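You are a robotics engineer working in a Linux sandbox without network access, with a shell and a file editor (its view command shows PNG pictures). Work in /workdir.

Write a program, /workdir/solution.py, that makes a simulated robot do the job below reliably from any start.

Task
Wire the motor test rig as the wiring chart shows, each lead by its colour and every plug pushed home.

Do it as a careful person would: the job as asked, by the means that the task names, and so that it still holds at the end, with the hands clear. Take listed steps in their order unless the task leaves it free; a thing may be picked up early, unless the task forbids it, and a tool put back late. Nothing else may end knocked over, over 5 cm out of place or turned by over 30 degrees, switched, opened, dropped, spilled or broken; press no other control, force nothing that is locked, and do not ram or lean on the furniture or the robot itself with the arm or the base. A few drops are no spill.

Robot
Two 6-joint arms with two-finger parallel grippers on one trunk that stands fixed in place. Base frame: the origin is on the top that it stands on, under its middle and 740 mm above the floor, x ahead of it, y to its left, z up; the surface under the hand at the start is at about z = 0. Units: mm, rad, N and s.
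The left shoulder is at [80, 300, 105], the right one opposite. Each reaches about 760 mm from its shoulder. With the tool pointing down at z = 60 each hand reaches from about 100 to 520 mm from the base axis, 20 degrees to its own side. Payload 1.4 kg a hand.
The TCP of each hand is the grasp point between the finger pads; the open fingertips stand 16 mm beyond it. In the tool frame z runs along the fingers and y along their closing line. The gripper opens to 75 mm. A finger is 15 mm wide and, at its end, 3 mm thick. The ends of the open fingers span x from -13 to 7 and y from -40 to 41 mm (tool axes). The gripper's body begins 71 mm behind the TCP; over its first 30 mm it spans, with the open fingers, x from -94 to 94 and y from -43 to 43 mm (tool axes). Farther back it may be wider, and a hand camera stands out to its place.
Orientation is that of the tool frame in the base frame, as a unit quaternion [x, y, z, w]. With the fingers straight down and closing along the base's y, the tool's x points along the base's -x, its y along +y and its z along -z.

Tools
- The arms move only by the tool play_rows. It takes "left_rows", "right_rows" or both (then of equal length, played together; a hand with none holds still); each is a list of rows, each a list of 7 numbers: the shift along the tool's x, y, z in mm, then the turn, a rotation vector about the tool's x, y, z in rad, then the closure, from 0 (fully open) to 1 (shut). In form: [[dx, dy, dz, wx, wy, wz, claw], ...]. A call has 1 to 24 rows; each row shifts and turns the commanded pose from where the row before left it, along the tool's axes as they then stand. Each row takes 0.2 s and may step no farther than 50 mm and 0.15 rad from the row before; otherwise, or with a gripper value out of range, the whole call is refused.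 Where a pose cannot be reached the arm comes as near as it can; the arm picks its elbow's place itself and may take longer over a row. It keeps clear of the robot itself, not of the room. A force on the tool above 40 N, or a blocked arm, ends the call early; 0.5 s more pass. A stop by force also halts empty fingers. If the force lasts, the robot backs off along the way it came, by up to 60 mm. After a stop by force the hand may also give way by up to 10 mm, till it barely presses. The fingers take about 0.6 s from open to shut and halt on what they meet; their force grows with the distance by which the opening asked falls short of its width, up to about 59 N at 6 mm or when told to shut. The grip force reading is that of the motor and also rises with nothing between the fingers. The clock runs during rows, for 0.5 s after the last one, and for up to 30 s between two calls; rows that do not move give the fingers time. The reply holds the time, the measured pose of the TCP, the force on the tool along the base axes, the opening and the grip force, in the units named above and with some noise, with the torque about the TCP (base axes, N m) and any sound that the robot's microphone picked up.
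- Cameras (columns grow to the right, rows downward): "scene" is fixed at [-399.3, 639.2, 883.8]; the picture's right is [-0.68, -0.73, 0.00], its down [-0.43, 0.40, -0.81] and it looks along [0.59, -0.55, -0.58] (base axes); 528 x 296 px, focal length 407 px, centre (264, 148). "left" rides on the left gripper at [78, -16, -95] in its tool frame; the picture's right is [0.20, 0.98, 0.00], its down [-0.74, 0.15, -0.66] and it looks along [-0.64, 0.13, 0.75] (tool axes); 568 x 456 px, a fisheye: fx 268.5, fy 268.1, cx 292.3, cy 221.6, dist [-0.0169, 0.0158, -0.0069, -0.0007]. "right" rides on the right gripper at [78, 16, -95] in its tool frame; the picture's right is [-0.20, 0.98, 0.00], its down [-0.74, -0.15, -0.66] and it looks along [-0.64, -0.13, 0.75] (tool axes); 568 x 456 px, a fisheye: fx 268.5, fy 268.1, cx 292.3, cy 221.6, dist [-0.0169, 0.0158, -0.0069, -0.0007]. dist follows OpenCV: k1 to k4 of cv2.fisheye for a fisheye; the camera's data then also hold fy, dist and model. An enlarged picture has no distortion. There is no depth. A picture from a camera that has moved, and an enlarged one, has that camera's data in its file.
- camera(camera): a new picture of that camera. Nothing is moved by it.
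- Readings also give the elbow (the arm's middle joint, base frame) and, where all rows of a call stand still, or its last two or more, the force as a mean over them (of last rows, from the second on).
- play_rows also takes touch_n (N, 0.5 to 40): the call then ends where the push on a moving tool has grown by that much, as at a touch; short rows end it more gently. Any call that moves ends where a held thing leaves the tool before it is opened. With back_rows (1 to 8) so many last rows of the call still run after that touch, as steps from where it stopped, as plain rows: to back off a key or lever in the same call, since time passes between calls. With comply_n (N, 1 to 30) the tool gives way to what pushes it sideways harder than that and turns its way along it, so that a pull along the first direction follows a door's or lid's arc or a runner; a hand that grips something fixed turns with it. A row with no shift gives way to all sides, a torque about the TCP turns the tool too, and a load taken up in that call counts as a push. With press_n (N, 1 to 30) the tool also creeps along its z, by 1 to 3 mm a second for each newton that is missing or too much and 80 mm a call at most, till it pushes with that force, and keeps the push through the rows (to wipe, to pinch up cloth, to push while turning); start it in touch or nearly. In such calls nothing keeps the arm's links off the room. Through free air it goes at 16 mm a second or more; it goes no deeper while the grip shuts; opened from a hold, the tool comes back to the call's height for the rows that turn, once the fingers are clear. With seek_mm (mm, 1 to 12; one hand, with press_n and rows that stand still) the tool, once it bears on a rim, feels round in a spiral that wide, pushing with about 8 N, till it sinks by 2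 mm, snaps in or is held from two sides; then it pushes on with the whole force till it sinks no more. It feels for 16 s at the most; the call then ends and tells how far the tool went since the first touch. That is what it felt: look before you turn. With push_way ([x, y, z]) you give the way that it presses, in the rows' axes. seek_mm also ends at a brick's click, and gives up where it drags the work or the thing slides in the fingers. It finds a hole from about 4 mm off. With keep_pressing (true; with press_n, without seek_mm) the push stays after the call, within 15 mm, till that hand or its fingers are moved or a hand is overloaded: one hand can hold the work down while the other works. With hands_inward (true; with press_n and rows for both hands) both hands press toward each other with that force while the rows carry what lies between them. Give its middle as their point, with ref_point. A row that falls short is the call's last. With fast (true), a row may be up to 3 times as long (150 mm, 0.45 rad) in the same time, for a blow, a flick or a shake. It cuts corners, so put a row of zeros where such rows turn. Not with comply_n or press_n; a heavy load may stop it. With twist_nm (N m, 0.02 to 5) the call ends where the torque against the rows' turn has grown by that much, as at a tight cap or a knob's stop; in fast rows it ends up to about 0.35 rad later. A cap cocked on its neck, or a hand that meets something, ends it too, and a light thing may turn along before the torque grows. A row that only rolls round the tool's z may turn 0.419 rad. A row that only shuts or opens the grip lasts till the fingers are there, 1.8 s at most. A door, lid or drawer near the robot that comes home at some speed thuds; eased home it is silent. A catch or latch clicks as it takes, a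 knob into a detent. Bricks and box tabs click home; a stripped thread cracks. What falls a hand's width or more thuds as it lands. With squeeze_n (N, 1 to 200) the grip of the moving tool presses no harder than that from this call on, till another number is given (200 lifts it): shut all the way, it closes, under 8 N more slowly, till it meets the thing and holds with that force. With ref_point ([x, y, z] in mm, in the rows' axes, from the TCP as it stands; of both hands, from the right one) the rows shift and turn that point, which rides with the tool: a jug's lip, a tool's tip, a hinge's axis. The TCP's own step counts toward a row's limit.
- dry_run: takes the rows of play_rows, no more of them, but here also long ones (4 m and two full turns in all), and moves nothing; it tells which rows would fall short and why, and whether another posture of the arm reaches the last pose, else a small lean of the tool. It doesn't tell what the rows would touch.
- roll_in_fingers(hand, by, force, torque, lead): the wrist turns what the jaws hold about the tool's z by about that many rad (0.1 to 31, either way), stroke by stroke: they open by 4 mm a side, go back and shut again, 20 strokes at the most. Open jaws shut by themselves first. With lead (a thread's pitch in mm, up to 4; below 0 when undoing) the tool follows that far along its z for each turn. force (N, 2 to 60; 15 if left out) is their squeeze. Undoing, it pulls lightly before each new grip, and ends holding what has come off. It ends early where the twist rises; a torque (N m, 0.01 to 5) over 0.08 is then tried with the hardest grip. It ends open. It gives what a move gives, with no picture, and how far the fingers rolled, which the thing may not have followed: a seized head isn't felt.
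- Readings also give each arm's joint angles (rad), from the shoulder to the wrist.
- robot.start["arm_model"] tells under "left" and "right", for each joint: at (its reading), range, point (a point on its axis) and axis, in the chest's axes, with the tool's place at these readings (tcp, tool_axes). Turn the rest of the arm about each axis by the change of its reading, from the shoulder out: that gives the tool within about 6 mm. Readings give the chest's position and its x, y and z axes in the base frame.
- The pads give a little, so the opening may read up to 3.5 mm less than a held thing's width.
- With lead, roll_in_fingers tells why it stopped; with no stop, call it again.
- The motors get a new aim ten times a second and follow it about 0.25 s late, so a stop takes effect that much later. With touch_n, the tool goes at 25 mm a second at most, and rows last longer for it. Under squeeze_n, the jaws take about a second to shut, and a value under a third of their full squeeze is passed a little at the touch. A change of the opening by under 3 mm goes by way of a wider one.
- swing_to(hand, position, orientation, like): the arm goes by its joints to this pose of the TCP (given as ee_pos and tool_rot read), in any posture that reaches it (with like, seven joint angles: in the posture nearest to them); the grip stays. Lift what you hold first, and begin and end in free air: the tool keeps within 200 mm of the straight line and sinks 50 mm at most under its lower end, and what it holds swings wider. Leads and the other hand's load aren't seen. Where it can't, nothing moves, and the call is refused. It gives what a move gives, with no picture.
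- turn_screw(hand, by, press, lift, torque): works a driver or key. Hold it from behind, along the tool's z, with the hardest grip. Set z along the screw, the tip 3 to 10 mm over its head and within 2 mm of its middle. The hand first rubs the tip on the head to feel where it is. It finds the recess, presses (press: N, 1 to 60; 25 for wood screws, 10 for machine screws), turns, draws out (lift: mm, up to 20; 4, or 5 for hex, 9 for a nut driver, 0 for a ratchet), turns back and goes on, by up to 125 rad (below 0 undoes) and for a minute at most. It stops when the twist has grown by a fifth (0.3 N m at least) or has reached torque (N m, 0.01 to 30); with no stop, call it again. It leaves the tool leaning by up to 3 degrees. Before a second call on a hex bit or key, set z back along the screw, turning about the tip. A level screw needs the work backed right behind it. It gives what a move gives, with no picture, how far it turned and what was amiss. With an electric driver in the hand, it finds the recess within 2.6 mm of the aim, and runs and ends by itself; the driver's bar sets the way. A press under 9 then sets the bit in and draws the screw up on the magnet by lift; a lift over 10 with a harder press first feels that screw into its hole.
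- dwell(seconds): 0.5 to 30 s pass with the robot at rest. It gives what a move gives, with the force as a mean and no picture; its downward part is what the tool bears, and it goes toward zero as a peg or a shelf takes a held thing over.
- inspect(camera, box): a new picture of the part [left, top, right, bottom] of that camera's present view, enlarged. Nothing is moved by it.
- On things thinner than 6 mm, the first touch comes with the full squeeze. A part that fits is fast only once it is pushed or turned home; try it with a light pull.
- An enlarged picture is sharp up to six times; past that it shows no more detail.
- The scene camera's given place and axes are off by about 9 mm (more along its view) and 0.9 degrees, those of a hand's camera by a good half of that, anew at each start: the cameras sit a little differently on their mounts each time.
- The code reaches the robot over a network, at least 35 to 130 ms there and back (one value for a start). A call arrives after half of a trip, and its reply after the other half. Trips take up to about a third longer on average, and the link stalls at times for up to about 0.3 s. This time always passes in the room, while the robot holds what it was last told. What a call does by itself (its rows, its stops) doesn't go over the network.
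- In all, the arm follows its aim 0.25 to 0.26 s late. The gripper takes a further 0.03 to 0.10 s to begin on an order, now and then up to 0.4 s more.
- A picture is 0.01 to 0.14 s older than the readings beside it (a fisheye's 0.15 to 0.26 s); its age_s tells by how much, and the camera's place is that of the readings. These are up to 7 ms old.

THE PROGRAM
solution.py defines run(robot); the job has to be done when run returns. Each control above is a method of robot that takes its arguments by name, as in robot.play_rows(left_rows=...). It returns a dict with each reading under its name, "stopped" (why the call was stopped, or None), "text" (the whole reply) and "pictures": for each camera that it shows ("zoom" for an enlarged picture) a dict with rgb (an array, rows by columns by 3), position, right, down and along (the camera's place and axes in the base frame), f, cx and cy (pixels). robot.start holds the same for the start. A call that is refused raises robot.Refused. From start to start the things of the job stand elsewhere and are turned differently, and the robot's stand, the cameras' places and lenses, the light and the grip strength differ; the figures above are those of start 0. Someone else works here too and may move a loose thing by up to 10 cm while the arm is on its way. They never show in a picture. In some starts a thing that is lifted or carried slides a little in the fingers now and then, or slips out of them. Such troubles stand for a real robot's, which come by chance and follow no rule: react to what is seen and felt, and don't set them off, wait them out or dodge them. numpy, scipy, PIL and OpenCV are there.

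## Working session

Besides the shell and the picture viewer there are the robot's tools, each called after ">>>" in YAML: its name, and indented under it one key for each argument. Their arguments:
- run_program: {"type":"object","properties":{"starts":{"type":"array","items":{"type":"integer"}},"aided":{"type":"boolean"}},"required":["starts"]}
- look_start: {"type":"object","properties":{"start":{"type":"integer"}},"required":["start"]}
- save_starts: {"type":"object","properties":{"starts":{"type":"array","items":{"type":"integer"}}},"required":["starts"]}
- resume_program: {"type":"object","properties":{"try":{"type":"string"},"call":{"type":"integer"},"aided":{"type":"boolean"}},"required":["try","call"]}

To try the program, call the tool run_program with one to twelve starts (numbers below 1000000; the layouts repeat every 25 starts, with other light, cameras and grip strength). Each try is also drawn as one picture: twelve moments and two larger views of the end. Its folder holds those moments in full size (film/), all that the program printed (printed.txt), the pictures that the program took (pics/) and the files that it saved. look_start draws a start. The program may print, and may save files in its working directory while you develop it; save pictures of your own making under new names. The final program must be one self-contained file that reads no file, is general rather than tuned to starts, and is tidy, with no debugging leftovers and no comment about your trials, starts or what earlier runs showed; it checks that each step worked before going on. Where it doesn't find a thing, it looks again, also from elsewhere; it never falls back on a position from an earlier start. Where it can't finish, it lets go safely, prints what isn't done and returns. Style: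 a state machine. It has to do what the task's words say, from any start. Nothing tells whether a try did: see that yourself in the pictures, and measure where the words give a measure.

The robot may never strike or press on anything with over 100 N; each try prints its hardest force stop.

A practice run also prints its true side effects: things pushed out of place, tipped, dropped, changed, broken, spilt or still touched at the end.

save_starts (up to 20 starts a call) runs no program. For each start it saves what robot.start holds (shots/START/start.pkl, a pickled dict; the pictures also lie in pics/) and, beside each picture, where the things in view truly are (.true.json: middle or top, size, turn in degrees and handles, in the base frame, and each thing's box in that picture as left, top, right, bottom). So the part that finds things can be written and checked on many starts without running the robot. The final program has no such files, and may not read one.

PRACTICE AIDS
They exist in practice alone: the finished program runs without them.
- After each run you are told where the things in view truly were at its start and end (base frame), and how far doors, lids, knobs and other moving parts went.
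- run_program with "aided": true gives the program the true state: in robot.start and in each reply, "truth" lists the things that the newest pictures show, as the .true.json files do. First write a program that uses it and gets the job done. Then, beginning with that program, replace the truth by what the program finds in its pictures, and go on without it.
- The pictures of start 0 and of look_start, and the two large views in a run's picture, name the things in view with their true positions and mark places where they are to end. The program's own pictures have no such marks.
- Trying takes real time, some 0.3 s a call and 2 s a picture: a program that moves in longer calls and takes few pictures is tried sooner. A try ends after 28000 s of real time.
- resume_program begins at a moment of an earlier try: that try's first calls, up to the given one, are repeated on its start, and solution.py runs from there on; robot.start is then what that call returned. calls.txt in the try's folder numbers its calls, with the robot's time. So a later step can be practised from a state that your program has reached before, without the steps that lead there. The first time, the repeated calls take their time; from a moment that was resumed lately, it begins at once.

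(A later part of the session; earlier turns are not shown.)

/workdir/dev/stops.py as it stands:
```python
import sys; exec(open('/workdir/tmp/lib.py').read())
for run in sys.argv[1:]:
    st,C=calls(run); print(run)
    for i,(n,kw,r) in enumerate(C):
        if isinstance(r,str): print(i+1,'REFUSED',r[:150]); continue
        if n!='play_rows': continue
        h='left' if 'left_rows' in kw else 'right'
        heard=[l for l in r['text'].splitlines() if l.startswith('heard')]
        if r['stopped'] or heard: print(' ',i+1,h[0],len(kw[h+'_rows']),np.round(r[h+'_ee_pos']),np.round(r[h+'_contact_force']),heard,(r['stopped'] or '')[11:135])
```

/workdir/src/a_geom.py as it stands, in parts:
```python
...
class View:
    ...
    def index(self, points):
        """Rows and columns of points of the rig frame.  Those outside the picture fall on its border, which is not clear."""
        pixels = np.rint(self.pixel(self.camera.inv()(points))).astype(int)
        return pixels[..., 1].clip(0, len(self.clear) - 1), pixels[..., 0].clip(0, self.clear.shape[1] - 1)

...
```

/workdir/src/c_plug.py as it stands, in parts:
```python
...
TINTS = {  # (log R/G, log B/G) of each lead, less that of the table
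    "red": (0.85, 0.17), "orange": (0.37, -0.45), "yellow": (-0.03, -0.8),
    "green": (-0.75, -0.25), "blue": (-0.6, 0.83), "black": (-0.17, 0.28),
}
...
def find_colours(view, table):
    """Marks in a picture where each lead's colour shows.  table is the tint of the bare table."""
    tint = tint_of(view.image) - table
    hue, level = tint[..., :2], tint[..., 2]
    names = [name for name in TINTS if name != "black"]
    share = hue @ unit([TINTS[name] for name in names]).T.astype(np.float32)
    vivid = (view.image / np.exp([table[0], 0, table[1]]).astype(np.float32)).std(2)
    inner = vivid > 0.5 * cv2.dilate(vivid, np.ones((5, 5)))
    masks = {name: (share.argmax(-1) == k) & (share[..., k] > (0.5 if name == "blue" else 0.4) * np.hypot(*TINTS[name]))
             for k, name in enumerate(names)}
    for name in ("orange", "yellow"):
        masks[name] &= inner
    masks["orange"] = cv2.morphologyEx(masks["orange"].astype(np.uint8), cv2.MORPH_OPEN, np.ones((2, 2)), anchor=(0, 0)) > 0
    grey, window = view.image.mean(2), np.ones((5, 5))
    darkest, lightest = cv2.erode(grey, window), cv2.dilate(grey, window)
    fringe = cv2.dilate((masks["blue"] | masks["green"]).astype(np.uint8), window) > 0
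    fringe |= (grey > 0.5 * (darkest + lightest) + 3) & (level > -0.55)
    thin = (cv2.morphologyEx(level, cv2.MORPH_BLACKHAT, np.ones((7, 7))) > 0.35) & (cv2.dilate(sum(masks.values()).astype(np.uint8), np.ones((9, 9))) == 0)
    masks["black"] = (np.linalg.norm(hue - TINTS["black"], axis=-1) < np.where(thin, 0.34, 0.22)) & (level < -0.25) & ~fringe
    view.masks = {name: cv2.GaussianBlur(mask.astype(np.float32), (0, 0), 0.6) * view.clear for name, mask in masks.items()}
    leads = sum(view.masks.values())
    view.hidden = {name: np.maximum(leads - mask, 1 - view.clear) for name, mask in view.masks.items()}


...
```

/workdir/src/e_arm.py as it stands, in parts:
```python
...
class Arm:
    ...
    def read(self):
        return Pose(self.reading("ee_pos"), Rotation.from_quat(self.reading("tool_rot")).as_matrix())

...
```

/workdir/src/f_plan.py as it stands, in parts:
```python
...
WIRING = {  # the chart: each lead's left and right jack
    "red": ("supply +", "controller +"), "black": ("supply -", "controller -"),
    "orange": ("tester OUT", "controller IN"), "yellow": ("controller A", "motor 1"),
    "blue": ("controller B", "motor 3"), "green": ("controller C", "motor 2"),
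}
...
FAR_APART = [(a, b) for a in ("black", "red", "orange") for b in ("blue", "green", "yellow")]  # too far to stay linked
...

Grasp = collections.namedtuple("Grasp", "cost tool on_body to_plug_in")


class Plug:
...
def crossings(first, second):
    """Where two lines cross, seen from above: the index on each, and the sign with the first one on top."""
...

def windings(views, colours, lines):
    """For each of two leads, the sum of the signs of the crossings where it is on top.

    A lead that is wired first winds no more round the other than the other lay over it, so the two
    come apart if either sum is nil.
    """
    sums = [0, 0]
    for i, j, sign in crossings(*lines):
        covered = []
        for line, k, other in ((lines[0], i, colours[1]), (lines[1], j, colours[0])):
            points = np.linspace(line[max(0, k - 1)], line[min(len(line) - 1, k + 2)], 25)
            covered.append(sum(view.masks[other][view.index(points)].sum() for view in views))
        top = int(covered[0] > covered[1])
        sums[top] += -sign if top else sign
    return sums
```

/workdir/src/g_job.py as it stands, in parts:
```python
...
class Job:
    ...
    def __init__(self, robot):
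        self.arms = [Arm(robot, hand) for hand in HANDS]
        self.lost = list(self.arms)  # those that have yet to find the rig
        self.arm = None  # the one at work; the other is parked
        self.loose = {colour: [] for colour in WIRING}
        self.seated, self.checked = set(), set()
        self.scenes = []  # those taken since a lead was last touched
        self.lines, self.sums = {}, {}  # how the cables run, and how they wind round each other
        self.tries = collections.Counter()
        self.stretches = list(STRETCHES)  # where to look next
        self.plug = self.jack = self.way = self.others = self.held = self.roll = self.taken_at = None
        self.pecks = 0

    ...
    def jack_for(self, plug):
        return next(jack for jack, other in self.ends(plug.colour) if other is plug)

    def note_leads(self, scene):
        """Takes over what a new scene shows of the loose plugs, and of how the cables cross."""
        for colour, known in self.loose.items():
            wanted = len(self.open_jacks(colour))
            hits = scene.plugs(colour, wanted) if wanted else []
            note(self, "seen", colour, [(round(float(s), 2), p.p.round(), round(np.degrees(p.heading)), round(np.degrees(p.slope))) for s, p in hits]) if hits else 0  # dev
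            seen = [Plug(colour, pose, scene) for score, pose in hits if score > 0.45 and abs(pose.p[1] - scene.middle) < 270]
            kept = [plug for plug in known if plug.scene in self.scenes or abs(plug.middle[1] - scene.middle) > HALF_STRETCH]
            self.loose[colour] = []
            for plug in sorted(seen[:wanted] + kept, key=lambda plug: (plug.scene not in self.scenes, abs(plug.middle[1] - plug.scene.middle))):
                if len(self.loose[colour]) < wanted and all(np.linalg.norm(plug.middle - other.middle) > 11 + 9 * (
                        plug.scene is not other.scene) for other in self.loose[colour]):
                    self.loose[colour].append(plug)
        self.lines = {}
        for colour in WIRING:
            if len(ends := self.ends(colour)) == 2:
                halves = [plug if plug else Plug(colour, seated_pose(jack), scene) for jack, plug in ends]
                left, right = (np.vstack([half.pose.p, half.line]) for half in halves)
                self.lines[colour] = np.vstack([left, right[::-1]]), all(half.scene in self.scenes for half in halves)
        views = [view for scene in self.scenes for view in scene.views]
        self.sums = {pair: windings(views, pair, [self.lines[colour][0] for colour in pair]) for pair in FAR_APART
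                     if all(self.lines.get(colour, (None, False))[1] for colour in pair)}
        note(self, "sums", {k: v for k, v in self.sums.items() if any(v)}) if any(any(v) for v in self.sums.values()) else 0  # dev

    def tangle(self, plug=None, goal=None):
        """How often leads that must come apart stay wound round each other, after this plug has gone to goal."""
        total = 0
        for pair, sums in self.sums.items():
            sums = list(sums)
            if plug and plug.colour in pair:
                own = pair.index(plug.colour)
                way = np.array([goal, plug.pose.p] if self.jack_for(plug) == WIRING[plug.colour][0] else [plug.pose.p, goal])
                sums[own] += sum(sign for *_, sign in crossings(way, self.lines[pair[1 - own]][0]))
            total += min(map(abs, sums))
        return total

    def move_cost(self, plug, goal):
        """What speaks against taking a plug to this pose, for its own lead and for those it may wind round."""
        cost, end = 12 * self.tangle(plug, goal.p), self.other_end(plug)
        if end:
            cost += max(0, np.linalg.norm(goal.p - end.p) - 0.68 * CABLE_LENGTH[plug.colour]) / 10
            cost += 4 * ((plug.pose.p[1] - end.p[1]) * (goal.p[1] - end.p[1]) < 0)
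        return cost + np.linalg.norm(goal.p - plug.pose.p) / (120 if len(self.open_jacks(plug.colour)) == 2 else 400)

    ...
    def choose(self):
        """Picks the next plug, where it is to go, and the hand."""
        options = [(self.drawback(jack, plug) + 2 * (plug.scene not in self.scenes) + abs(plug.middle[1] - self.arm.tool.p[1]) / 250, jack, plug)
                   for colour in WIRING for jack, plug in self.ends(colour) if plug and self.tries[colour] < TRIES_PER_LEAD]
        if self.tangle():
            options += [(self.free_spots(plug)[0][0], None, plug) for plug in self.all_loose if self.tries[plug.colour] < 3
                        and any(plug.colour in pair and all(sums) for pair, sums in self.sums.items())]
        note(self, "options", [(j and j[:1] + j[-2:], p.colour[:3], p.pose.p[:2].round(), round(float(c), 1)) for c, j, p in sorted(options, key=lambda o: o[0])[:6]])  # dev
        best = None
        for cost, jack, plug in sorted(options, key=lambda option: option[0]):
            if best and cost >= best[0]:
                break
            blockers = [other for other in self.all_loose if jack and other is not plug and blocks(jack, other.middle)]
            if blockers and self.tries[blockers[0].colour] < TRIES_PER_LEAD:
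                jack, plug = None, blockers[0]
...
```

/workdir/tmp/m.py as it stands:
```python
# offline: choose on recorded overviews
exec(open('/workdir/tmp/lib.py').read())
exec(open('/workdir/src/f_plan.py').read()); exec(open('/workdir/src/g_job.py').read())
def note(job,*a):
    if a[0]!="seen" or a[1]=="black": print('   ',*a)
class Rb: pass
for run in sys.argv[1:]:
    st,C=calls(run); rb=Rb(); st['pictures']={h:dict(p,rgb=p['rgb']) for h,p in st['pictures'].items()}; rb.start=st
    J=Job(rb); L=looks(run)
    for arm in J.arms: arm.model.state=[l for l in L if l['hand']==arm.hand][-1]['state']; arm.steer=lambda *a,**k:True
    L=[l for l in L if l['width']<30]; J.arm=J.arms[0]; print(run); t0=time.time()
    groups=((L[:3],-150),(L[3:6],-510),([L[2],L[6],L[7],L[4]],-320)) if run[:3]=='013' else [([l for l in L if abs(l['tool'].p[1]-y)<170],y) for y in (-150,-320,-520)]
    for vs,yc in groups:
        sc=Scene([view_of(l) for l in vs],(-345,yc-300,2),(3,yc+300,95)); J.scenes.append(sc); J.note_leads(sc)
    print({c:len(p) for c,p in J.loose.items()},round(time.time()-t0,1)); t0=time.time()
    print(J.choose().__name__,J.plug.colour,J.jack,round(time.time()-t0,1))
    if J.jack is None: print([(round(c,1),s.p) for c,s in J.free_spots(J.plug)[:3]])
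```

View /workdir/tmp/a.png

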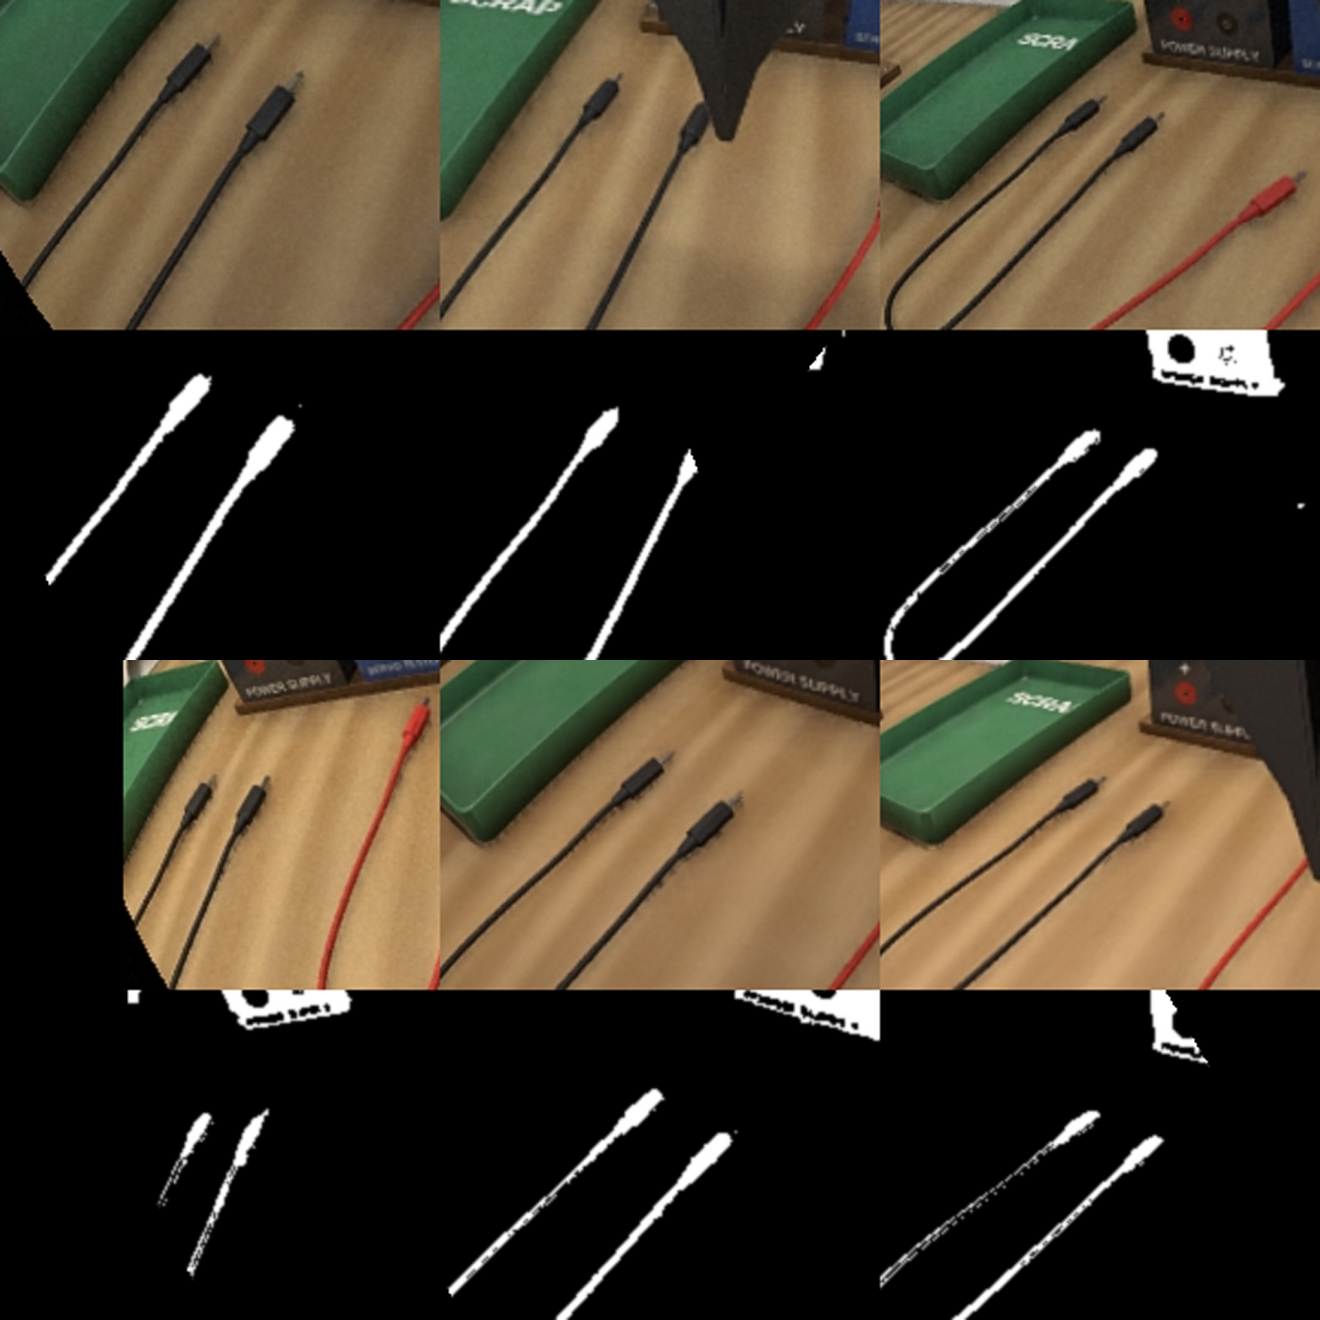

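```bash
cd /workdir && python3 - <<'E'
s=open('src/c_plug.py').read()
s=s.replace("""(np.linalg.norm(hue - TINTS["black"], axis=-1) < np.where(thin, 0.34, 0.22)) & (level < -0.25) & ~fringe""",
"""((np.linalg.norm(hue - TINTS["black"], axis=-1) < 0.22) | thin) & (level < -0.25) & ~fringe""")
open('src/c_plug.py','w').write(s)
s=open('src/f_plan.py').read()
a=s.index("def windings(")
s=s[:a]+'''def weave(views, colours, lines):
    """The crossings of two leads, each with the lead that the pictures show on top."""
    found = []
    for i, j, sign in crossings(*lines):
        covered = []
        for line, k, other in ((lines[0], i, colours[1]), (lines[1], j, colours[0])):
            points = np.linspace(line[max(0, k - 1)], line[min(len(line) - 1, k + 2)], 25)
            covered.append(sum(view.masks[other][view.index(points)].sum() for view in views))
        top = int(covered[0] > covered[1])
        found.append(Crossing(dict(zip(colours, (i, j))), colours[top], -sign if top else sign))
    return found


def windings(crossed, colours):
    """For each of two leads, the sum of the signs of the crossings where it is on top.

    A lead that is wired first winds no more round the other than the other lay over it, so the two
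    come apart if either sum is nil.
    """
    return [sum(crossing.sign for crossing in crossed if crossing.top == colour) for colour in colours]
'''
s=s.replace('''Grasp = collections.namedtuple("Grasp", "cost tool on_body to_plug_in")
''','''Grasp = collections.namedtuple("Grasp", "cost tool on_body to_plug_in")
Crossing = collections.namedtuple("Crossing", "index top sign")
''')
open('src/f_plan.py','w').write(s)
s=open('src/g_job.py').read()
s=s.replace("self.lines, self.sums = {}, {}  # how the cables run, and how they wind round each other","self.lines, self.crossed = {}, {}  # how the cables run, and how they cross")
s=s.replace("""self.sums = {pair: windings(views, pair, [self.lines[colour][0] for colour in pair]) for pair in FAR_APART
                     if all(""","""self.crossed = {pair: weave(views, pair, [self.lines[colour][0] for colour in pair]) for pair in FAR_APART
                        if all(""")
s=s.replace("""        note(self, "sums", {k: v for k, v in self.sums.items() if any(v)}) if any(any(v) for v in self.sums.values()) else 0  # dev""",
"""        [note(self, "crossed", k, [(*map(int, c.index.values()), c.top, c.sign) for c in v]) for k, v in self.crossed.items() if v]  # dev""")
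s=s.replace("""        for pair, sums in self.sums.items():
            sums = list(sums)
""","""        for pair, crossed in self.crossed.items():
            sums = windings(crossed, pair)
""")
s=s.replace("""                        and any(plug.colour in pair and all(sums) for pair, sums in self.sums.items())]""","""                        and self.unwinds(plug)]""")
s=s.replace('''    def move_cost(self''','''    def unwinds(self, plug):
        """Whether this end of a lead lies on top of a lead that it winds round."""
        nearest = min if self.jack_for(plug) == WIRING[plug.colour][0] else max
        return any(nearest(crossed, key=lambda crossing: crossing.index[plug.colour]).top == plug.colour
                   for pair, crossed in self.crossed.items() if plug.colour in pair and all(windings(crossed, pair)))

    def move_cost(self''')
open('src/g_job.py','w').write(s)
E
python3 tmp/m.py 012_start25 012_start27 013_start23 | grep -v seen; ./build.sh
```

```text
012_start25
    crossed ('orange', 'blue') [(36, 29, 'blue', 1), (43, 23, 'orange', 1)]
    crossed ('orange', 'blue') [(36, 29, 'blue', 1), (43, 23, 'orange', 1)]
    crossed ('orange', 'blue') [(36, 29, 'blue', 1), (43, 23, 'orange', 1)]
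{'red': 2, 'black': 2, 'orange': 2, 'yellow': 2, 'blue': 2, 'green': 2} 27.8
    options [(None, 'ora', array([ -89., -267.]), 6.1), (None, 'blu', array([ -86., -410.]), 13.6), ('s +', 'red', array([ -19., -111.]), 14.3), ('c C', 'gre', array([ -99., -475.]), 15.1), ('c +', 'red', array([ -38., -168.]), 15.6), ('cIN', 'ora', array([ -89., -267.]), 16.3)]
      way orange None left 5.0 True False 11.1
      way orange None right 5.0 True False 12.1
approach orange None 0.6
[(np.float64(6.1), array([-130., -360.,    6.])), (np.float64(7.2), array([-105., -370.,    6.])), (np.float64(8.8), array([-130., -350.,    6.]))]
012_start27
    crossed ('orange', 'blue') [(43, 35, 'blue', 1), (43, 43, 'blue', -1), (43, 44, 'blue', 1), (51, 27, 'orange', 1)]
    crossed ('orange', 'blue') [(43, 35, 'blue', 1), (43, 43, 'blue', -1), (43, 44, 'blue', 1), (51, 27, 'orange', 1)]
{'red': 2, 'black': 2, 'orange': 2, 'yellow': 2, 'blue': 2, 'green': 2} 28.5
    options [(None, 'ora', array([ -94., -295.]), 5.9), ('c C', 'gre', array([ -70., -472.]), 15.4), (None, 'blu', array([ -28., -423.]), 15.4), ('s +', 'red', array([ -34., -144.]), 15.7), ('c +', 'red', array([ -40., -204.]), 15.9), ('s -', 'bla', array([-86.,  30.]), 19.4)]
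      way orange None left 9.3 False False 15.2
      way orange None right 6.4 True False 13.3
approach orange None 1.9
[(np.float64(5.9), array([-130., -360.,    6.])), (np.float64(6.1), array([-105., -370.,    6.])), (np.float64(7.8), array([-130., -370.,    6.]))]
013_start23
    crossed ('orange', 'blue') [(25, 34, 'orange', -1)]
    crossed ('orange', 'blue') [(24, 34, 'blue', 1)]
    crossed ('orange', 'blue') [(44, 37, 'orange', -1), (44, 45, 'orange', -1), (45, 43, 'orange', 1)]
{'red': 2, 'black': 2, 'orange': 2, 'yellow': 2, 'blue': 2, 'green': 2} 17.7
    options [('s -', 'bla', array([-99.,  -5.]), 1.8), ('c C', 'gre', array([ -21., -475.]), 2.3), ('m 2', 'gre', array([ -14., -536.]), 4.1), ('c A', 'yel', array([ -70., -575.]), 4.5), ('s +', 'red', array([-145., -144.]), 4.5), ('tUT', 'ora', array([-103., -248.]), 5.5)]
      way black supply - left 3.9 True True 5.7
      way green controller C left 15.1 False False 13.4
      way green controller C right 0.4 True True 3.8
approach green controller C 7.8
```

>>> run_program:
  starts: [0,1,2,3,4,5,6,7,8,9,10,11]
  aided: true

```text
start 0: the program ran to its end; ended at 1282 s after 747 calls; force stops 2, the hardest at 47 N; side effects: none; picture: runs/014_start0/film.png
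truly, at the start (base frame, mm): red lead middle [291.0, 144.0, 4.0]; red plug middle [415.0, 137.0, 6.0], turned -107.0 degrees; red plug middle [396.0, 80.0, 6.0], turned -109.0 degrees; black lead middle [224.0, 207.0, 3.0]; black plug middle [335.0, 275.0, 6.0], turned -69.0 degrees; black plug middle [341.0, 216.0, 6.0], turned -70.0 degrees; orange lead middle [252.0, -19.0, 4.0]; orange plug middle [327.0, 34.0, 6.0], turned -74.0 degrees; orange plug middle [343.0, -24.0, 6.0], turned -76.0 degrees; yellow lead middle [247.0, -370.0, 4.0]; yellow plug middle [355.0, -356.0, 6.0], turned -96.0 degrees; yellow plug middle [357.0, -408.0, 6.0], turned -98.0 degrees; blue lead middle [244.0, -95.0, 5.0]; blue plug middle [359.0, -104.0, 6.0], turned -107.0 degrees; blue plug middle [348.0, -161.0, 6.0], turned -109.0 degrees; green lead middle [260.0, -315.0, 3.0]
truly, at the end (base frame, mm): red lead middle [343.0, 126.0, 20.0]; red plug middle [433.0, 245.0, 46.0], turned -90.0 degrees; red plug middle [433.0, -21.0, 46.0], turned -90.0 degrees; black lead middle [343.0, 69.0, 25.0]; black plug middle [434.0, 205.0, 46.0], turned -90.0 degrees; black plug middle [434.0, -61.0, 46.0], turned -90.0 degrees; orange lead middle [346.0, 80.0, 35.0]; orange plug middle [430.0, 117.0, 46.0], turned -90.0 degrees; orange plug middle [430.0, 27.0, 46.0], turned -90.0 degrees; yellow lead middle [344.0, -250.0, 25.0]; yellow plug middle [433.0, -127.0, 46.0], turned -90.0 degrees; yellow plug middle [433.0, -325.0, 46.0], turned -90.0 degrees; blue lead middle [336.0, -215.0, 19.0]; blue plug middle [434.0, -167.0, 46.0], turned -90.0 degrees; blue plug middle [389.0, -266.0, 6.0], turned -175.0 degrees; green lead middle [336.0, -287.0, 25.0]
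The right hand cannot find the rig.
Not done: the blue lead is not in motor 3.
Not done: the green lead is not in controller C.

start 1: the program ran to its end; ended at 1258 s after 793 calls; force stops 2, the hardest at 64 N; side effects: pp scrap was pushed out of place; pp scrap is still touched; picture: runs/014_start1/film.png
truly, at the start (base frame, mm): red lead middle [262.0, 30.0, 4.0]; red plug middle [377.0, 59.0, 6.0], turned 108.0 degrees; red plug middle [375.0, 3.0, 6.0], turned 72.0 degrees; black lead middle [225.0, 147.0, 3.0]; black plug middle [348.0, 162.0, 6.0], turned -97.0 degrees; black plug middle [341.0, 102.0, 6.0], turned -97.0 degrees; orange lead middle [331.0, -61.0, 3.0]; orange plug middle [415.0, -90.0, 6.0], turned -131.0 degrees; orange plug middle [382.0, -141.0, 6.0], turned -128.0 degrees; yellow lead middle [310.0, -431.0, 4.0]; yellow plug middle [421.0, -405.0, 6.0], turned -92.0 degrees; yellow plug middle [421.0, -465.0, 6.0], turned -91.0 degrees; blue lead middle [242.0, -289.0, 3.0]; blue plug middle [339.0, -217.0, 6.0], turned -66.0 degrees; blue plug middle [358.0, -273.0, 6.0], turned -69.0 degrees; green lead middle [245.0, -373.0, 3.0]
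truly, at the end (base frame, mm): red lead middle [344.0, 4.0, 28.0]; red plug middle [434.0, 145.0, 46.0], turned 91.0 degrees; red plug middle [434.0, -121.0, 46.0], turned 90.0 degrees; black lead middle [341.0, -20.0, 26.0]; black plug middle [434.0, 105.0, 46.0], turned -90.0 degrees; black plug middle [434.0, -161.0, 46.0], turned -90.0 degrees; orange lead middle [350.0, -25.0, 23.0]; orange plug middle [430.0, 17.0, 46.0], turned -90.0 degrees; orange plug middle [430.0, -73.0, 46.0], turned -90.0 degrees; yellow lead middle [340.0, -336.0, 22.0]; yellow plug middle [434.0, -227.0, 46.0], turned -90.0 degrees; yellow plug middle [434.0, -425.0, 46.0], turned -90.0 degrees; blue lead middle [346.0, -380.0, 22.0]; blue plug middle [432.0, -267.0, 46.0], turned -90.0 degrees; blue plug middle [434.0, -505.0, 46.0], turned -91.0 degrees; green lead middle [343.0, -370.0, 23.0]
The right hand cannot find the rig.
Not done: the red lead is not in controller +.
Not done: the orange lead is not in controller IN.

start 2: the program ran to its end; ended at 1097 s after 616 calls; force stops 1, the hardest at 40 N; side effects: none; picture: runs/014_start2/film.png
truly, at the start (base frame, mm): red lead middle [277.0, -16.0, 3.0]; red plug middle [400.0, 2.0, 6.0], turned -96.0 degrees; red plug middle [394.0, -58.0, 6.0], turned -96.0 degrees; black lead middle [223.0, 160.0, 3.0]; black plug middle [347.0, 175.0, 6.0], turned -97.0 degrees; black plug middle [340.0, 116.0, 6.0], turned -97.0 degrees; orange lead middle [253.0, -146.0, 4.0]; orange plug middle [336.0, -99.0, 6.0], turned -76.0 degrees; orange plug middle [339.0, -153.0, 7.0], turned -73.0 degrees; yellow lead middle [285.0, -506.0, 3.0]; yellow plug middle [384.0, -449.0, 6.0], turned -75.0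 degrees; yellow plug middle [399.0, -507.0, 6.0], turned -75.0 degrees; blue lead middle [300.0, -217.0, 4.0]; blue plug middle [417.0, -217.0, 6.0], turned -102.0 degrees; blue plug middle [406.0, -275.0, 6.0], turned -105.0 degrees; green lead middle [255.0, -333.0, 3.0]
truly, at the end (base frame, mm): red lead middle [338.0, 26.0, 32.0]; red plug middle [434.0, 145.0, 46.0], turned -90.0 degrees; red plug middle [434.0, -121.0, 46.0], turned -91.0 degrees; black lead middle [320.0, 92.0, 25.0]; black plug middle [432.0, 105.0, 46.0], turned -90.0 degrees; black plug middle [282.0, 118.0, 6.0], turned 113.0 degrees; orange lead middle [349.0, -28.0, 25.0]; orange plug middle [430.0, -73.0, 46.0], turned -90.0 degrees; yellow lead middle [337.0, -326.0, 24.0]; yellow plug middle [434.0, -227.0, 46.0], turned -90.0 degrees; yellow plug middle [434.0, -425.0, 46.0], turned -90.0 degrees; blue lead middle [327.0, -241.0, 9.0]; blue plug middle [433.0, -267.0, 46.0], turned -91.0 degrees; blue plug middle [387.0, -351.0, 6.0], turned -141.0 degrees; green lead middle [350.0, -265.0, 10.0]; green plug middle [433.0, -307.0, 46.0], turned -90.0 degrees
The right hand cannot find the rig.
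Not done: the black lead is not in controller -.
Not done: the blue lead is not in motor 3.
Not done: the green lead is not in motor 2.

start 3: the program ran to its end; ended at 1005 s after 635 calls; force stops 0; side effects: none; picture: runs/014_start3/film.png
truly, at the start (base frame, mm): red lead middle [230.0, 101.0, 3.0]; red plug middle [348.0, 137.0, 6.0], turned -87.0 degrees; red plug middle [352.0, 77.0, 6.0], turned -87.0 degrees; black lead middle [299.0, 179.0, 3.0]; black plug middle [416.0, 197.0, 6.0], turned -86.0 degrees; black plug middle [420.0, 137.0, 6.0], turned -86.0 degrees; orange lead middle [249.0, -8.0, 3.0]; orange plug middle [340.0, 6.0, 6.0], turned -100.0 degrees; orange plug middle [329.0, -53.0, 6.0], turned -100.0 degrees; yellow lead middle [197.0, -332.0, 3.0]; yellow plug middle [311.0, -321.0, 6.0], turned -100.0 degrees; yellow plug middle [301.0, -380.0, 6.0], turned -100.0 degrees; blue lead middle [331.0, -77.0, 6.0]; blue plug middle [416.0, 7.0, 6.0], turned -95.0 degrees; blue plug middle [411.0, -53.0, 6.0], turned -95.0 degrees; green lead middle [272.0, -162.0, 3.0]
truly, at the end (base frame, mm): red lead middle [340.0, 114.0, 22.0]; red plug middle [434.0, 245.0, 46.0], turned -89.0 degrees; red plug middle [434.0, -21.0, 46.0], turned -91.0 degrees; black lead middle [341.0, 88.0, 24.0]; black plug middle [434.0, 205.0, 46.0], turned -90.0 degrees; black plug middle [434.0, -61.0, 46.0], turned -90.0 degrees; orange lead middle [348.0, 67.0, 28.0]; orange plug middle [430.0, 117.0, 46.0], turned -90.0 degrees; orange plug middle [430.0, 27.0, 46.0], turned -90.0 degrees; yellow lead middle [337.0, -228.0, 24.0]; yellow plug middle [434.0, -127.0, 46.0], turned -90.0 degrees; yellow plug middle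 [434.0, -325.0, 46.0], turned -90.0 degrees; blue lead middle [276.0, -71.0, 5.0]; blue plug middle [319.0, 53.0, 9.0], turned -62.0 degrees; blue plug middle [378.0, -97.0, 6.0], turned -124.0 degrees; green lead middle [338.0, -287.0, 24.0]
The right hand cannot find the rig.
Not done: the blue lead is not in controller B.
Not done: the blue lead is not in motor 3.

start 4: the program did not end by itself; ended at 140 s after 94 calls; force stops 0; side effects: none; picture: runs/014_start4/film.png
truly, at the start (base frame, mm): red lead middle [195.0, 58.0, 3.0]; red plug middle [318.0, 80.0, 6.0], turned -94.0 degrees; red plug middle [314.0, 20.0, 6.0], turned -94.0 degrees; black lead middle [288.0, 238.0, 3.0]; black plug middle [413.0, 223.0, 6.0], turned -114.0 degrees; black plug middle [389.0, 168.0, 6.0], turned -114.0 degrees; orange lead middle [298.0, -56.0, 3.0]; orange plug middle [386.0, -33.0, 6.0], turned -95.0 degrees; orange plug middle [381.0, -93.0, 6.0], turned -95.0 degrees; yellow lead middle [248.0, -407.0, 3.0]; yellow plug middle [360.0, -384.0, 6.0], turned -94.0 degrees; yellow plug middle [357.0, -444.0, 6.0], turned -94.0 degrees; blue lead middle [288.0, -132.0, 3.0]; blue plug middle [408.0, -141.0, 6.0], turned -109.0 degrees; blue plug middle [388.0, -198.0, 6.0], turned -109.0 degrees; green lead middle [231.0, -221.0, 3.0]
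truly, at the end (base frame, mm): red lead middle [195.0, 58.0, 3.0]; red plug middle [318.0, 80.0, 6.0], turned -94.0 degrees; red plug middle [314.0, 20.0, 6.0], turned -94.0 degrees; black lead middle [288.0, 238.0, 3.0]; black plug middle [413.0, 223.0, 6.0], turned -114.0 degrees; black plug middle [389.0, 168.0, 6.0], turned -114.0 degrees; orange lead middle [284.0, 14.0, 4.0]; orange plug middle [373.0, 55.0, 6.0], turned -89.0 degrees; orange plug middle [358.0, -60.0, 6.0], turned -119.0 degrees; yellow lead middle [248.0, -407.0, 3.0]; yellow plug middle [360.0, -384.0, 6.0], turned -94.0 degrees; yellow plug middle [357.0, -444.0, 6.0], turned -94.0 degrees; blue lead middle [288.0, -133.0, 3.0]; blue plug middle [408.0, -141.0, 6.0], turned -109.0 degrees; blue plug middle [388.0, -198.0, 6.0], turned -109.0 degrees; green lead middle [231.0, -221.0, 3.0]

start 5: the program ran to its end; ended at 1348 s after 778 calls; force stops 0; side effects: none; picture: runs/014_start5/film.png
truly, at the start (base frame, mm): red lead middle [221.0, 125.0, 3.0]; red plug middle [345.0, 111.0, 6.0], turned -110.0 degrees; red plug middle [324.0, 55.0, 6.0], turned -110.0 degrees; black lead middle [208.0, 270.0, 3.0]; black plug middle [323.0, 224.0, 6.0], turned -126.0 degrees; black plug middle [288.0, 175.0, 6.0], turned -126.0 degrees; orange lead middle [288.0, 19.0, 3.0]; orange plug middle [378.0, 3.0, 6.0], turned -119.0 degrees; orange plug middle [349.0, -49.0, 6.0], turned -119.0 degrees; yellow lead middle [243.0, -387.0, 3.0]; yellow plug middle [351.0, -350.0, 6.0], turned -86.0 degrees; yellow plug middle [355.0, -410.0, 6.0], turned -86.0 degrees; blue lead middle [270.0, -135.0, 3.0]; blue plug middle [381.0, -91.0, 6.0], turned -83.0 degrees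; blue plug middle [388.0, -151.0, 6.0], turned -83.0 degrees; green lead middle [271.0, -293.0, 3.0]
truly, at the end (base frame, mm): red lead middle [338.0, 108.0, 21.0]; red plug middle [434.0, 245.0, 46.0], turned -90.0 degrees; red plug middle [434.0, -21.0, 46.0], turned -90.0 degrees; black lead middle [348.0, 72.0, 32.0]; black plug middle [434.0, -61.0, 46.0], turned -90.0 degrees; black plug middle [434.0, 205.0, 46.0], turned -89.0 degrees; orange lead middle [328.0, 34.0, 20.0]; orange plug middle [383.0, 90.0, 9.0], turned -91.0 degrees; orange plug middle [430.0, 27.0, 46.0], turned -90.0 degrees; yellow lead middle [311.0, -204.0, 13.0]; yellow plug middle [434.0, -127.0, 46.0], turned -90.0 degrees; yellow plug middle [345.0, -362.0, 6.0], turned -157.0 degrees; blue lead middle [338.0, -284.0, 24.0]; blue plug middle [434.0, -167.0, 46.0], turned -90.0 degrees; blue plug middle [434.0, -405.0, 46.0], turned -90.0 degrees; green lead middle [338.0, -282.0, 27.0]
The right hand cannot find the rig.
Not done: the orange lead is not in tester OUT.
Not done: the yellow lead is not in motor 1.

start 6: the program ran to its end; ended at 1523 s after 1065 calls; force stops 10, the hardest at 286 N; side effects: none; picture: runs/014_start6/film.png
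truly, at the start (base frame, mm): red lead middle [280.0, 114.0, 3.0]; red plug middle [404.0, 116.0, 6.0], turned -103.0 degrees; red plug middle [391.0, 58.0, 6.0], turned -103.0 degrees; black lead middle [230.0, 235.0, 3.0]; black plug middle [355.0, 240.0, 6.0], turned -102.0 degrees; black plug middle [342.0, 181.0, 6.0], turned -102.0 degrees; orange lead middle [300.0, -71.0, 3.0]; orange plug middle [357.0, 1.0, 6.0], turned -58.0 degrees; orange plug middle [389.0, -50.0, 6.0], turned -58.0 degrees; yellow lead middle [297.0, -315.0, 3.0]; yellow plug middle [411.0, -306.0, 6.0], turned -101.0 degrees; yellow plug middle [400.0, -365.0, 6.0], turned -101.0 degrees; blue lead middle [301.0, -156.0, 3.0]; blue plug middle [404.0, -96.0, 6.0], turned -74.0 degrees; blue plug middle [420.0, -153.0, 6.0], turned -74.0 degrees; green lead middle [286.0, -239.0, 3.0]
truly, at the end (base frame, mm): red lead middle [277.0, 110.0, 3.0]; red plug middle [404.0, 116.0, 6.0], turned -102.0 degrees; red plug middle [388.0, 59.0, 6.0], turned -103.0 degrees; black lead middle [279.0, 201.0, 16.0]; black plug middle [434.0, 205.0, 46.0], turned -90.0 degrees; black plug middle [289.0, 122.0, 6.0], turned -16.0 degrees; orange lead middle [343.0, 42.0, 21.0]; orange plug middle [411.0, 11.0, 7.0], turned -132.0 degrees; orange plug middle [430.0, 28.0, 46.0], turned -92.0 degrees; yellow lead middle [336.0, -224.0, 27.0]; yellow plug middle [434.0, -127.0, 46.0], turned -90.0 degrees; yellow plug middle [434.0, -325.0, 46.0], turned -90.0 degrees; blue lead middle [301.0, -156.0, 3.0]; blue plug middle [404.0, -96.0, 6.0], turned -74.0 degrees; blue plug middle [420.0, -153.0, 6.0], turned -74.0 degrees; green lead middle [317.0, -222.0, 14.0]
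Not done: the red lead is not in supply +.
Not done: the red lead is not in controller +.
Not done: the black lead is not in controller -.
Not done: the orange lead is not in tester OUT.
Not done: the blue lead is not in controller B.
Not done: the blue lead is not in motor 3.
Not done: the green lead is not in motor 2.

start 7: the program ran to its end; ended at 1074 s after 699 calls; force stops 0; side effects: none; picture: runs/014_start7/film.png
truly, at the start (base frame, mm): red lead middle [241.0, -57.0, 3.0]; red plug middle [326.0, 34.0, 6.0], turned -57.0 degrees; red plug middle [358.0, -17.0, 6.0], turned -57.0 degrees; black lead middle [279.0, 71.0, 3.0]; black plug middle [383.0, 139.0, 6.0], turned -71.0 degrees; black plug middle [403.0, 82.0, 6.0], turned -71.0 degrees; orange lead middle [253.0, -128.0, 6.0]; orange plug middle [335.0, -96.0, 6.0], turned -90.0 degrees; orange plug middle [343.0, -155.0, 6.0], turned -89.0 degrees; yellow lead middle [248.0, -395.0, 5.0]; yellow plug middle [355.0, -423.0, 6.0], turned -122.0 degrees; yellow plug middle [331.0, -477.0, 6.0], turned -119.0 degrees; blue lead middle [297.0, -153.0, 3.0]; blue plug middle [417.0, -167.0, 6.0], turned -111.0 degrees; blue plug middle [392.0, -222.0, 6.0], turned -105.0 degrees; green lead middle [309.0, -335.0, 4.0]
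truly, at the end (base frame, mm): red lead middle [337.0, 11.0, 23.0]; red plug middle [434.0, 145.0, 46.0], turned -89.0 degrees; red plug middle [434.0, -121.0, 46.0], turned -90.0 degrees; black lead middle [338.0, -25.0, 25.0]; black plug middle [434.0, 105.0, 46.0], turned -90.0 degrees; black plug middle [434.0, -161.0, 46.0], turned -90.0 degrees; orange lead middle [324.0, -53.0, 20.0]; orange plug middle [375.0, 6.0, 10.0], turned -88.0 degrees; orange plug middle [430.0, -73.0, 46.0], turned -90.0 degrees; yellow lead middle [251.0, -394.0, 4.0]; yellow plug middle [359.0, -426.0, 6.0], turned -126.0 degrees; yellow plug middle [331.0, -477.0, 6.0], turned -118.0 degrees; blue lead middle [316.0, -281.0, 14.0]; blue plug middle [434.0, -267.0, 46.0], turned -90.0 degrees; blue plug middle [395.0, -225.0, 6.0], turned -38.0 degrees; green lead middle [338.0, -387.0, 24.0]
The right hand cannot find the rig.
Not done: the orange lead is not in tester OUT.
Not done: the yellow lead is not in controller A.
Not done: the yellow lead is not in motor 1.
Not done: the blue lead is not in motor 3.

start 8: the program did not end by itself; ended at 699 s after 478 calls; force stops 0; side effects: none; picture: runs/014_start8/film.png
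truly, at the start (base frame, mm): red lead middle [224.0, 123.0, 3.0]; red plug middle [347.0, 102.0, 6.0], turned -115.0 degrees; red plug middle [321.0, 47.0, 6.0], turned -115.0 degrees; black lead middle [253.0, 200.0, 3.0]; black plug middle [377.0, 203.0, 6.0], turned -101.0 degrees; black plug middle [365.0, 144.0, 6.0], turned -101.0 degrees; orange lead middle [294.0, -60.0, 3.0]; orange plug middle [381.0, -30.0, 6.0], turned -90.0 degrees; orange plug middle [380.0, -90.0, 6.0], turned -90.0 degrees; yellow lead middle [289.0, -435.0, 3.0]; yellow plug middle [382.0, -368.0, 6.0], turned -70.0 degrees; yellow plug middle [403.0, -425.0, 6.0], turned -70.0 degrees; blue lead middle [292.0, -186.0, 3.0]; blue plug middle [400.0, -133.0, 6.0], turned -79.0 degrees; blue plug middle [409.0, -193.0, 6.0], turned -78.0 degrees; green lead middle [205.0, -235.0, 4.0]
truly, at the end (base frame, mm): red lead middle [292.0, -32.0, 12.0]; red plug middle [352.0, 100.0, 6.0], turned -46.0 degrees; red plug middle [434.0, -71.0, 46.0], turned -90.0 degrees; black lead middle [320.0, 6.0, 15.0]; black plug middle [375.0, 185.0, 6.0], turned -25.0 degrees; black plug middle [434.0, -111.0, 46.0], turned -91.0 degrees; orange lead middle [347.0, 21.0, 30.0]; orange plug middle [430.0, 68.0, 46.0], turned -90.0 degrees; orange plug middle [430.0, -23.0, 46.0], turned -90.0 degrees; yellow lead middle [290.0, -435.0, 3.0]; yellow plug middle [383.0, -368.0, 6.0], turned -68.0 degrees; yellow plug middle [403.0, -425.0, 6.0], turned -70.0 degrees; blue lead middle [338.0, -335.0, 23.0]; blue plug middle [434.0, -217.0, 46.0], turned -90.0 degrees; blue plug middle [434.0, -455.0, 46.0], turned -90.0 degrees; green lead middle [301.0, -261.0, 18.0]

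start 9: the program ran to its end; ended at 971 s after 660 calls; force stops 0; side effects: none; picture: runs/014_start9/film.png
truly, at the start (base frame, mm): red lead middle [263.0, 195.0, 3.0]; red plug middle [373.0, 253.0, 6.0], turned -76.0 degrees; red plug middle [388.0, 194.0, 6.0], turned -76.0 degrees; black lead middle [255.0, 329.0, 3.0]; black plug middle [376.0, 359.0, 6.0], turned -90.0 degrees; black plug middle [376.0, 299.0, 6.0], turned -90.0 degrees; orange lead middle [282.0, 63.0, 3.0]; orange plug middle [364.0, 104.0, 6.0], turned -83.0 degrees; orange plug middle [371.0, 44.0, 6.0], turned -83.0 degrees; yellow lead middle [269.0, -232.0, 3.0]; yellow plug middle [380.0, -203.0, 6.0], turned -90.0 degrees; yellow plug middle [380.0, -263.0, 6.0], turned -90.0 degrees; blue lead middle [280.0, -41.0, 3.0]; blue plug middle [395.0, -9.0, 6.0], turned -89.0 degrees; blue plug middle [396.0, -69.0, 6.0], turned -89.0 degrees; green lead middle [241.0, -152.0, 3.0]
truly, at the end (base frame, mm): red lead middle [343.0, 204.0, 27.0]; red plug middle [434.0, 345.0, 46.0], turned -90.0 degrees; red plug middle [434.0, 79.0, 46.0], turned -90.0 degrees; black lead middle [337.0, 172.0, 24.0]; black plug middle [434.0, 305.0, 46.0], turned -89.0 degrees; black plug middle [434.0, 39.0, 46.0], turned -91.0 degrees; orange lead middle [359.0, 172.0, 29.0]; orange plug middle [430.0, 217.0, 46.0], turned 91.0 degrees; orange plug middle [430.0, 127.0, 46.0], turned 89.0 degrees; yellow lead middle [347.0, -142.0, 16.0]; yellow plug middle [434.0, -27.0, 46.0], turned -90.0 degrees; yellow plug middle [427.0, -288.0, 6.0], turned -141.0 degrees; blue lead middle [339.0, -183.0, 22.0]; blue plug middle [434.0, -67.0, 46.0], turned -90.0 degrees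; blue plug middle [434.0, -305.0, 46.0], turned -90.0 degrees; green lead middle [330.0, -113.0, 14.0]
The right hand cannot find the rig.
Not done: the yellow lead is not in motor 1.
Not done: the green lead is not in motor 2.

start 10: the program ran to its end; ended at 990 s after 563 calls; force stops 0; side effects: none; picture: runs/014_start10/film.png
truly, at the start (base frame, mm): red lead middle [283.0, 3.0, 3.0]; red plug middle [399.0, 49.0, 6.0], turned -82.0 degrees; red plug middle [407.0, -10.0, 6.0], turned -82.0 degrees; black lead middle [200.0, 124.0, 3.0]; black plug middle [325.0, 125.0, 6.0], turned -104.0 degrees; black plug middle [310.0, 66.0, 6.0], turned -104.0 degrees; orange lead middle [284.0, -101.0, 3.0]; orange plug middle [373.0, -79.0, 6.0], turned -95.0 degrees; orange plug middle [368.0, -138.0, 6.0], turned -95.0 degrees; yellow lead middle [300.0, -507.0, 3.0]; yellow plug middle [407.0, -468.0, 6.0], turned -85.0 degrees; yellow plug middle [412.0, -528.0, 6.0], turned -85.0 degrees; blue lead middle [225.0, -214.0, 3.0]; blue plug middle [341.0, -186.0, 6.0], turned -91.0 degrees; blue plug middle [340.0, -246.0, 6.0], turned -91.0 degrees; green lead middle [268.0, -293.0, 3.0]
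truly, at the end (base frame, mm): red lead middle [337.0, 11.0, 23.0]; red plug middle [434.0, -121.0, 46.0], turned -90.0 degrees; black lead middle [336.0, -27.0, 26.0]; black plug middle [434.0, 105.0, 46.0], turned -90.0 degrees; black plug middle [434.0, -161.0, 46.0], turned -90.0 degrees; orange lead middle [333.0, -52.0, 16.0]; orange plug middle [380.0, 38.0, 7.0], turned -49.0 degrees; orange plug middle [430.0, -73.0, 46.0], turned -90.0 degrees; yellow lead middle [300.0, -507.0, 3.0]; yellow plug middle [407.0, -468.0, 6.0], turned -85.0 degrees; yellow plug middle [412.0, -528.0, 6.0], turned -85.0 degrees; blue lead middle [306.0, -265.0, 14.0]; blue plug middle [434.0, -267.0, 46.0], turned -90.0 degrees; blue plug middle [394.0, -258.0, 6.0], turned -63.0 degrees; green lead middle [315.0, -308.0, 16.0]; green plug middle [434.0, -307.0, 46.0], turned -90.0 degrees
The right hand cannot find the rig.
Not done: the orange lead is not in tester OUT.
Not done: the yellow lead is not in controller A.
Not done: the yellow lead is not in motor 1.
Not done: the blue lead is not in motor 3.
Not done: the green lead is not in motor 2.

start 11: the program ran to its end; ended at 1249 s after 772 calls; force stops 2, the hardest at 44 N; side effects: none; picture: runs/014_start11/film.png
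truly, at the start (base frame, mm): red lead middle [202.0, 82.0, 3.0]; red plug middle [288.0, 172.0, 6.0], turned -57.0 degrees; red plug middle [320.0, 122.0, 6.0], turned -57.0 degrees; black lead middle [297.0, 216.0, 3.0]; black plug middle [412.0, 259.0, 6.0], turned -80.0 degrees; black plug middle [422.0, 200.0, 6.0], turned -80.0 degrees; orange lead middle [315.0, 45.0, 3.0]; orange plug middle [405.0, 59.0, 6.0], turned -100.0 degrees; orange plug middle [394.0, 0.0, 6.0], turned -100.0 degrees; yellow lead middle [237.0, -344.0, 3.0]; yellow plug middle [327.0, -273.0, 6.0], turned -67.0 degrees; yellow plug middle [350.0, -328.0, 6.0], turned -67.0 degrees; blue lead middle [233.0, -63.0, 3.0]; blue plug middle [353.0, -54.0, 6.0], turned -101.0 degrees; blue plug middle [341.0, -113.0, 6.0], turned -101.0 degrees; green lead middle [290.0, -177.0, 3.0]
truly, at the end (base frame, mm): red lead middle [337.0, 157.0, 25.0]; red plug middle [434.0, 295.0, 46.0], turned -89.0 degrees; red plug middle [434.0, 29.0, 46.0], turned -90.0 degrees; black lead middle [340.0, 127.0, 24.0]; black plug middle [434.0, 255.0, 46.0], turned -89.0 degrees; black plug middle [434.0, -11.0, 46.0], turned -90.0 degrees; orange lead middle [334.0, 127.0, 4.0]; orange plug middle [426.0, 160.0, 7.0], turned -106.0 degrees; orange plug middle [389.0, 26.0, 6.0], turned -136.0 degrees; yellow lead middle [302.0, -219.0, 12.0]; yellow plug middle [349.0, -88.0, 6.0], turned -56.0 degrees; yellow plug middle [434.0, -275.0, 46.0], turned -90.0 degrees; blue lead middle [303.0, -204.0, 16.0]; blue plug middle [433.0, -117.0, 46.0], turned -90.0 degrees; blue plug middle [355.0, -357.0, 6.0], turned -133.0 degrees; green lead middle [338.0, -238.0, 23.0]
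The right hand cannot find the rig.
Not done: the orange lead is not in tester OUT.
Not done: the orange lead is not in controller IN.
Not done: the yellow lead is not in controller A.
Not done: the blue lead is not in motor 3.
```

```bash
cd /workdir; for s in 4 8; do echo == $s; tail -5 runs/014_start$s/printed.txt; tail -4 runs/014_start$s/notes.txt; ls runs/014_start$s; done; grep -c EXC runs/014_*/notes.txt; grep -A14 EXC runs/014_*/notes.txt | grep -E "Error|line" | cut -d- -f2- | sort | uniq -c | head -20; python3 dev/stops.py 014_start6
```

```text
== 4
83 123s r STATE let_go orange tester OUT 
84 124s r STATE look_again orange tester OUT 
84 124s r STATE overview orange tester OUT 
94 140s l over -151.02613613733624 [227, 218, 252] 
calls.pkl
calls.txt
film
film.png
looks.pkl
notes.txt
pics
printed.txt
solution.py
== 8
472 692s r STATE look_again blue controller B 
472 692s r STATE overview blue controller B 
478 699s r over -594.9959905716803 [64, 55, 88] 
478 699s r seen red [(0.22, array([ -36., -318.,   71.]), 32, -7)] 
calls.pkl
calls.txt
film
film.png
looks.pkl
notes.txt
pics
printed.txt
solution.py
runs/014_start0/notes.txt:0
runs/014_start1/notes.txt:0
runs/014_start10/notes.txt:0
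runs/014_start11/notes.txt:0
runs/014_start2/notes.txt:0
runs/014_start3/notes.txt:0
runs/014_start4/notes.txt:0
runs/014_start5/notes.txt:0
runs/014_start6/notes.txt:0
runs/014_start7/notes.txt:0
runs/014_start8/notes.txt:0
runs/014_start9/notes.txt:0
014_start6
  80 r 6 [ 421. -119.   70.] [-13.  -2.  -4.] ['heard: snap'] 
  150 r 6 [ 422. -202.   71.] [-7.  2. -1.] ['heard: snap'] 
  191 r 6 [ 425. -326.   72.] [-2.  0. -1.] ['heard: snap'] 
  235 r 5 [417.  39.  68.] [-12.  -5.  -4.] ['heard: snap'] 
  241 r 3 [444.  98. 136.] [ 2.  9. 30.] [] row 2 (right hand): the force on the tool passed its limit at 286 N (the readings are from after the stop); the commanded po
  264 l 10 [326.  62.  96.] [-3. -0.  2.] [] row 6 (left hand): the force on the tool passed its limit at 57 N (the readings are from after the stop) (hand on the other 
  282 l 8 [329.  70.  90.] [-11.   0.  11.] [] row 5 (left hand): the force on the tool passed its limit at 64 N (the readings are from after the stop) (hand on the other 
  301 l 9 [320.  74.  88.] [-3. -2.  5.] [] row 6 (left hand): the force on the tool passed its limit at 54 N (the readings are from after the stop) (hand on the other 
  320 l 10 [316.  74.  89.] [-10.   0.  12.] [] row 6 (left hand): the force on the tool passed its limit at 53 N (the readings are from after the stop) (hand on the other 
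  375 l 7 [345. 127.  75.] [-0.  0.  3.] [] row 7 (left hand): the force on the tool passed its limit at 52 N (the readings are from after the stop) (hand on the other 
  415 l 6 [425. 208.  54.] [-10.   1.  -3.] ['heard: snap'] 
  432 l 7 [440. 217. 108.] [0. 1. 6.] [] row 5 (left hand): the force on the tool passed its limit at 51 N (the readings are from after the stop); the commanded pose
  555 l 21 [255. 145.  55.] [-3.  3.  2.] [] row 16 (left hand): the force on the tool passed its limit at 48 N (the readings are from after the stop) (hand on the other
  675 r 6 [386.  39. 105.] [-4. -6. -1.] [] row 6 (right hand): the arm was blocked; the commanded pose is now the measured one
  676 r 4 [359.   0. 124.] [-5. -6. -3.] [] row 3 (right hand): the arm was blocked; the commanded pose is now the measured one
  725 l 8 [248. 158. 105.] [-3.  2.  4.] [] row 3 (left hand): the force on the tool passed its limit at 47 N (the readings are from after the stop) (hand on the other 
  1057 r 7 [367. 145.  47.] [-17. -27.  -9.] [] row 2 (right hand): the force on the tool passed its limit at 40 N (the readings are from after the stop); the commanded pos
```

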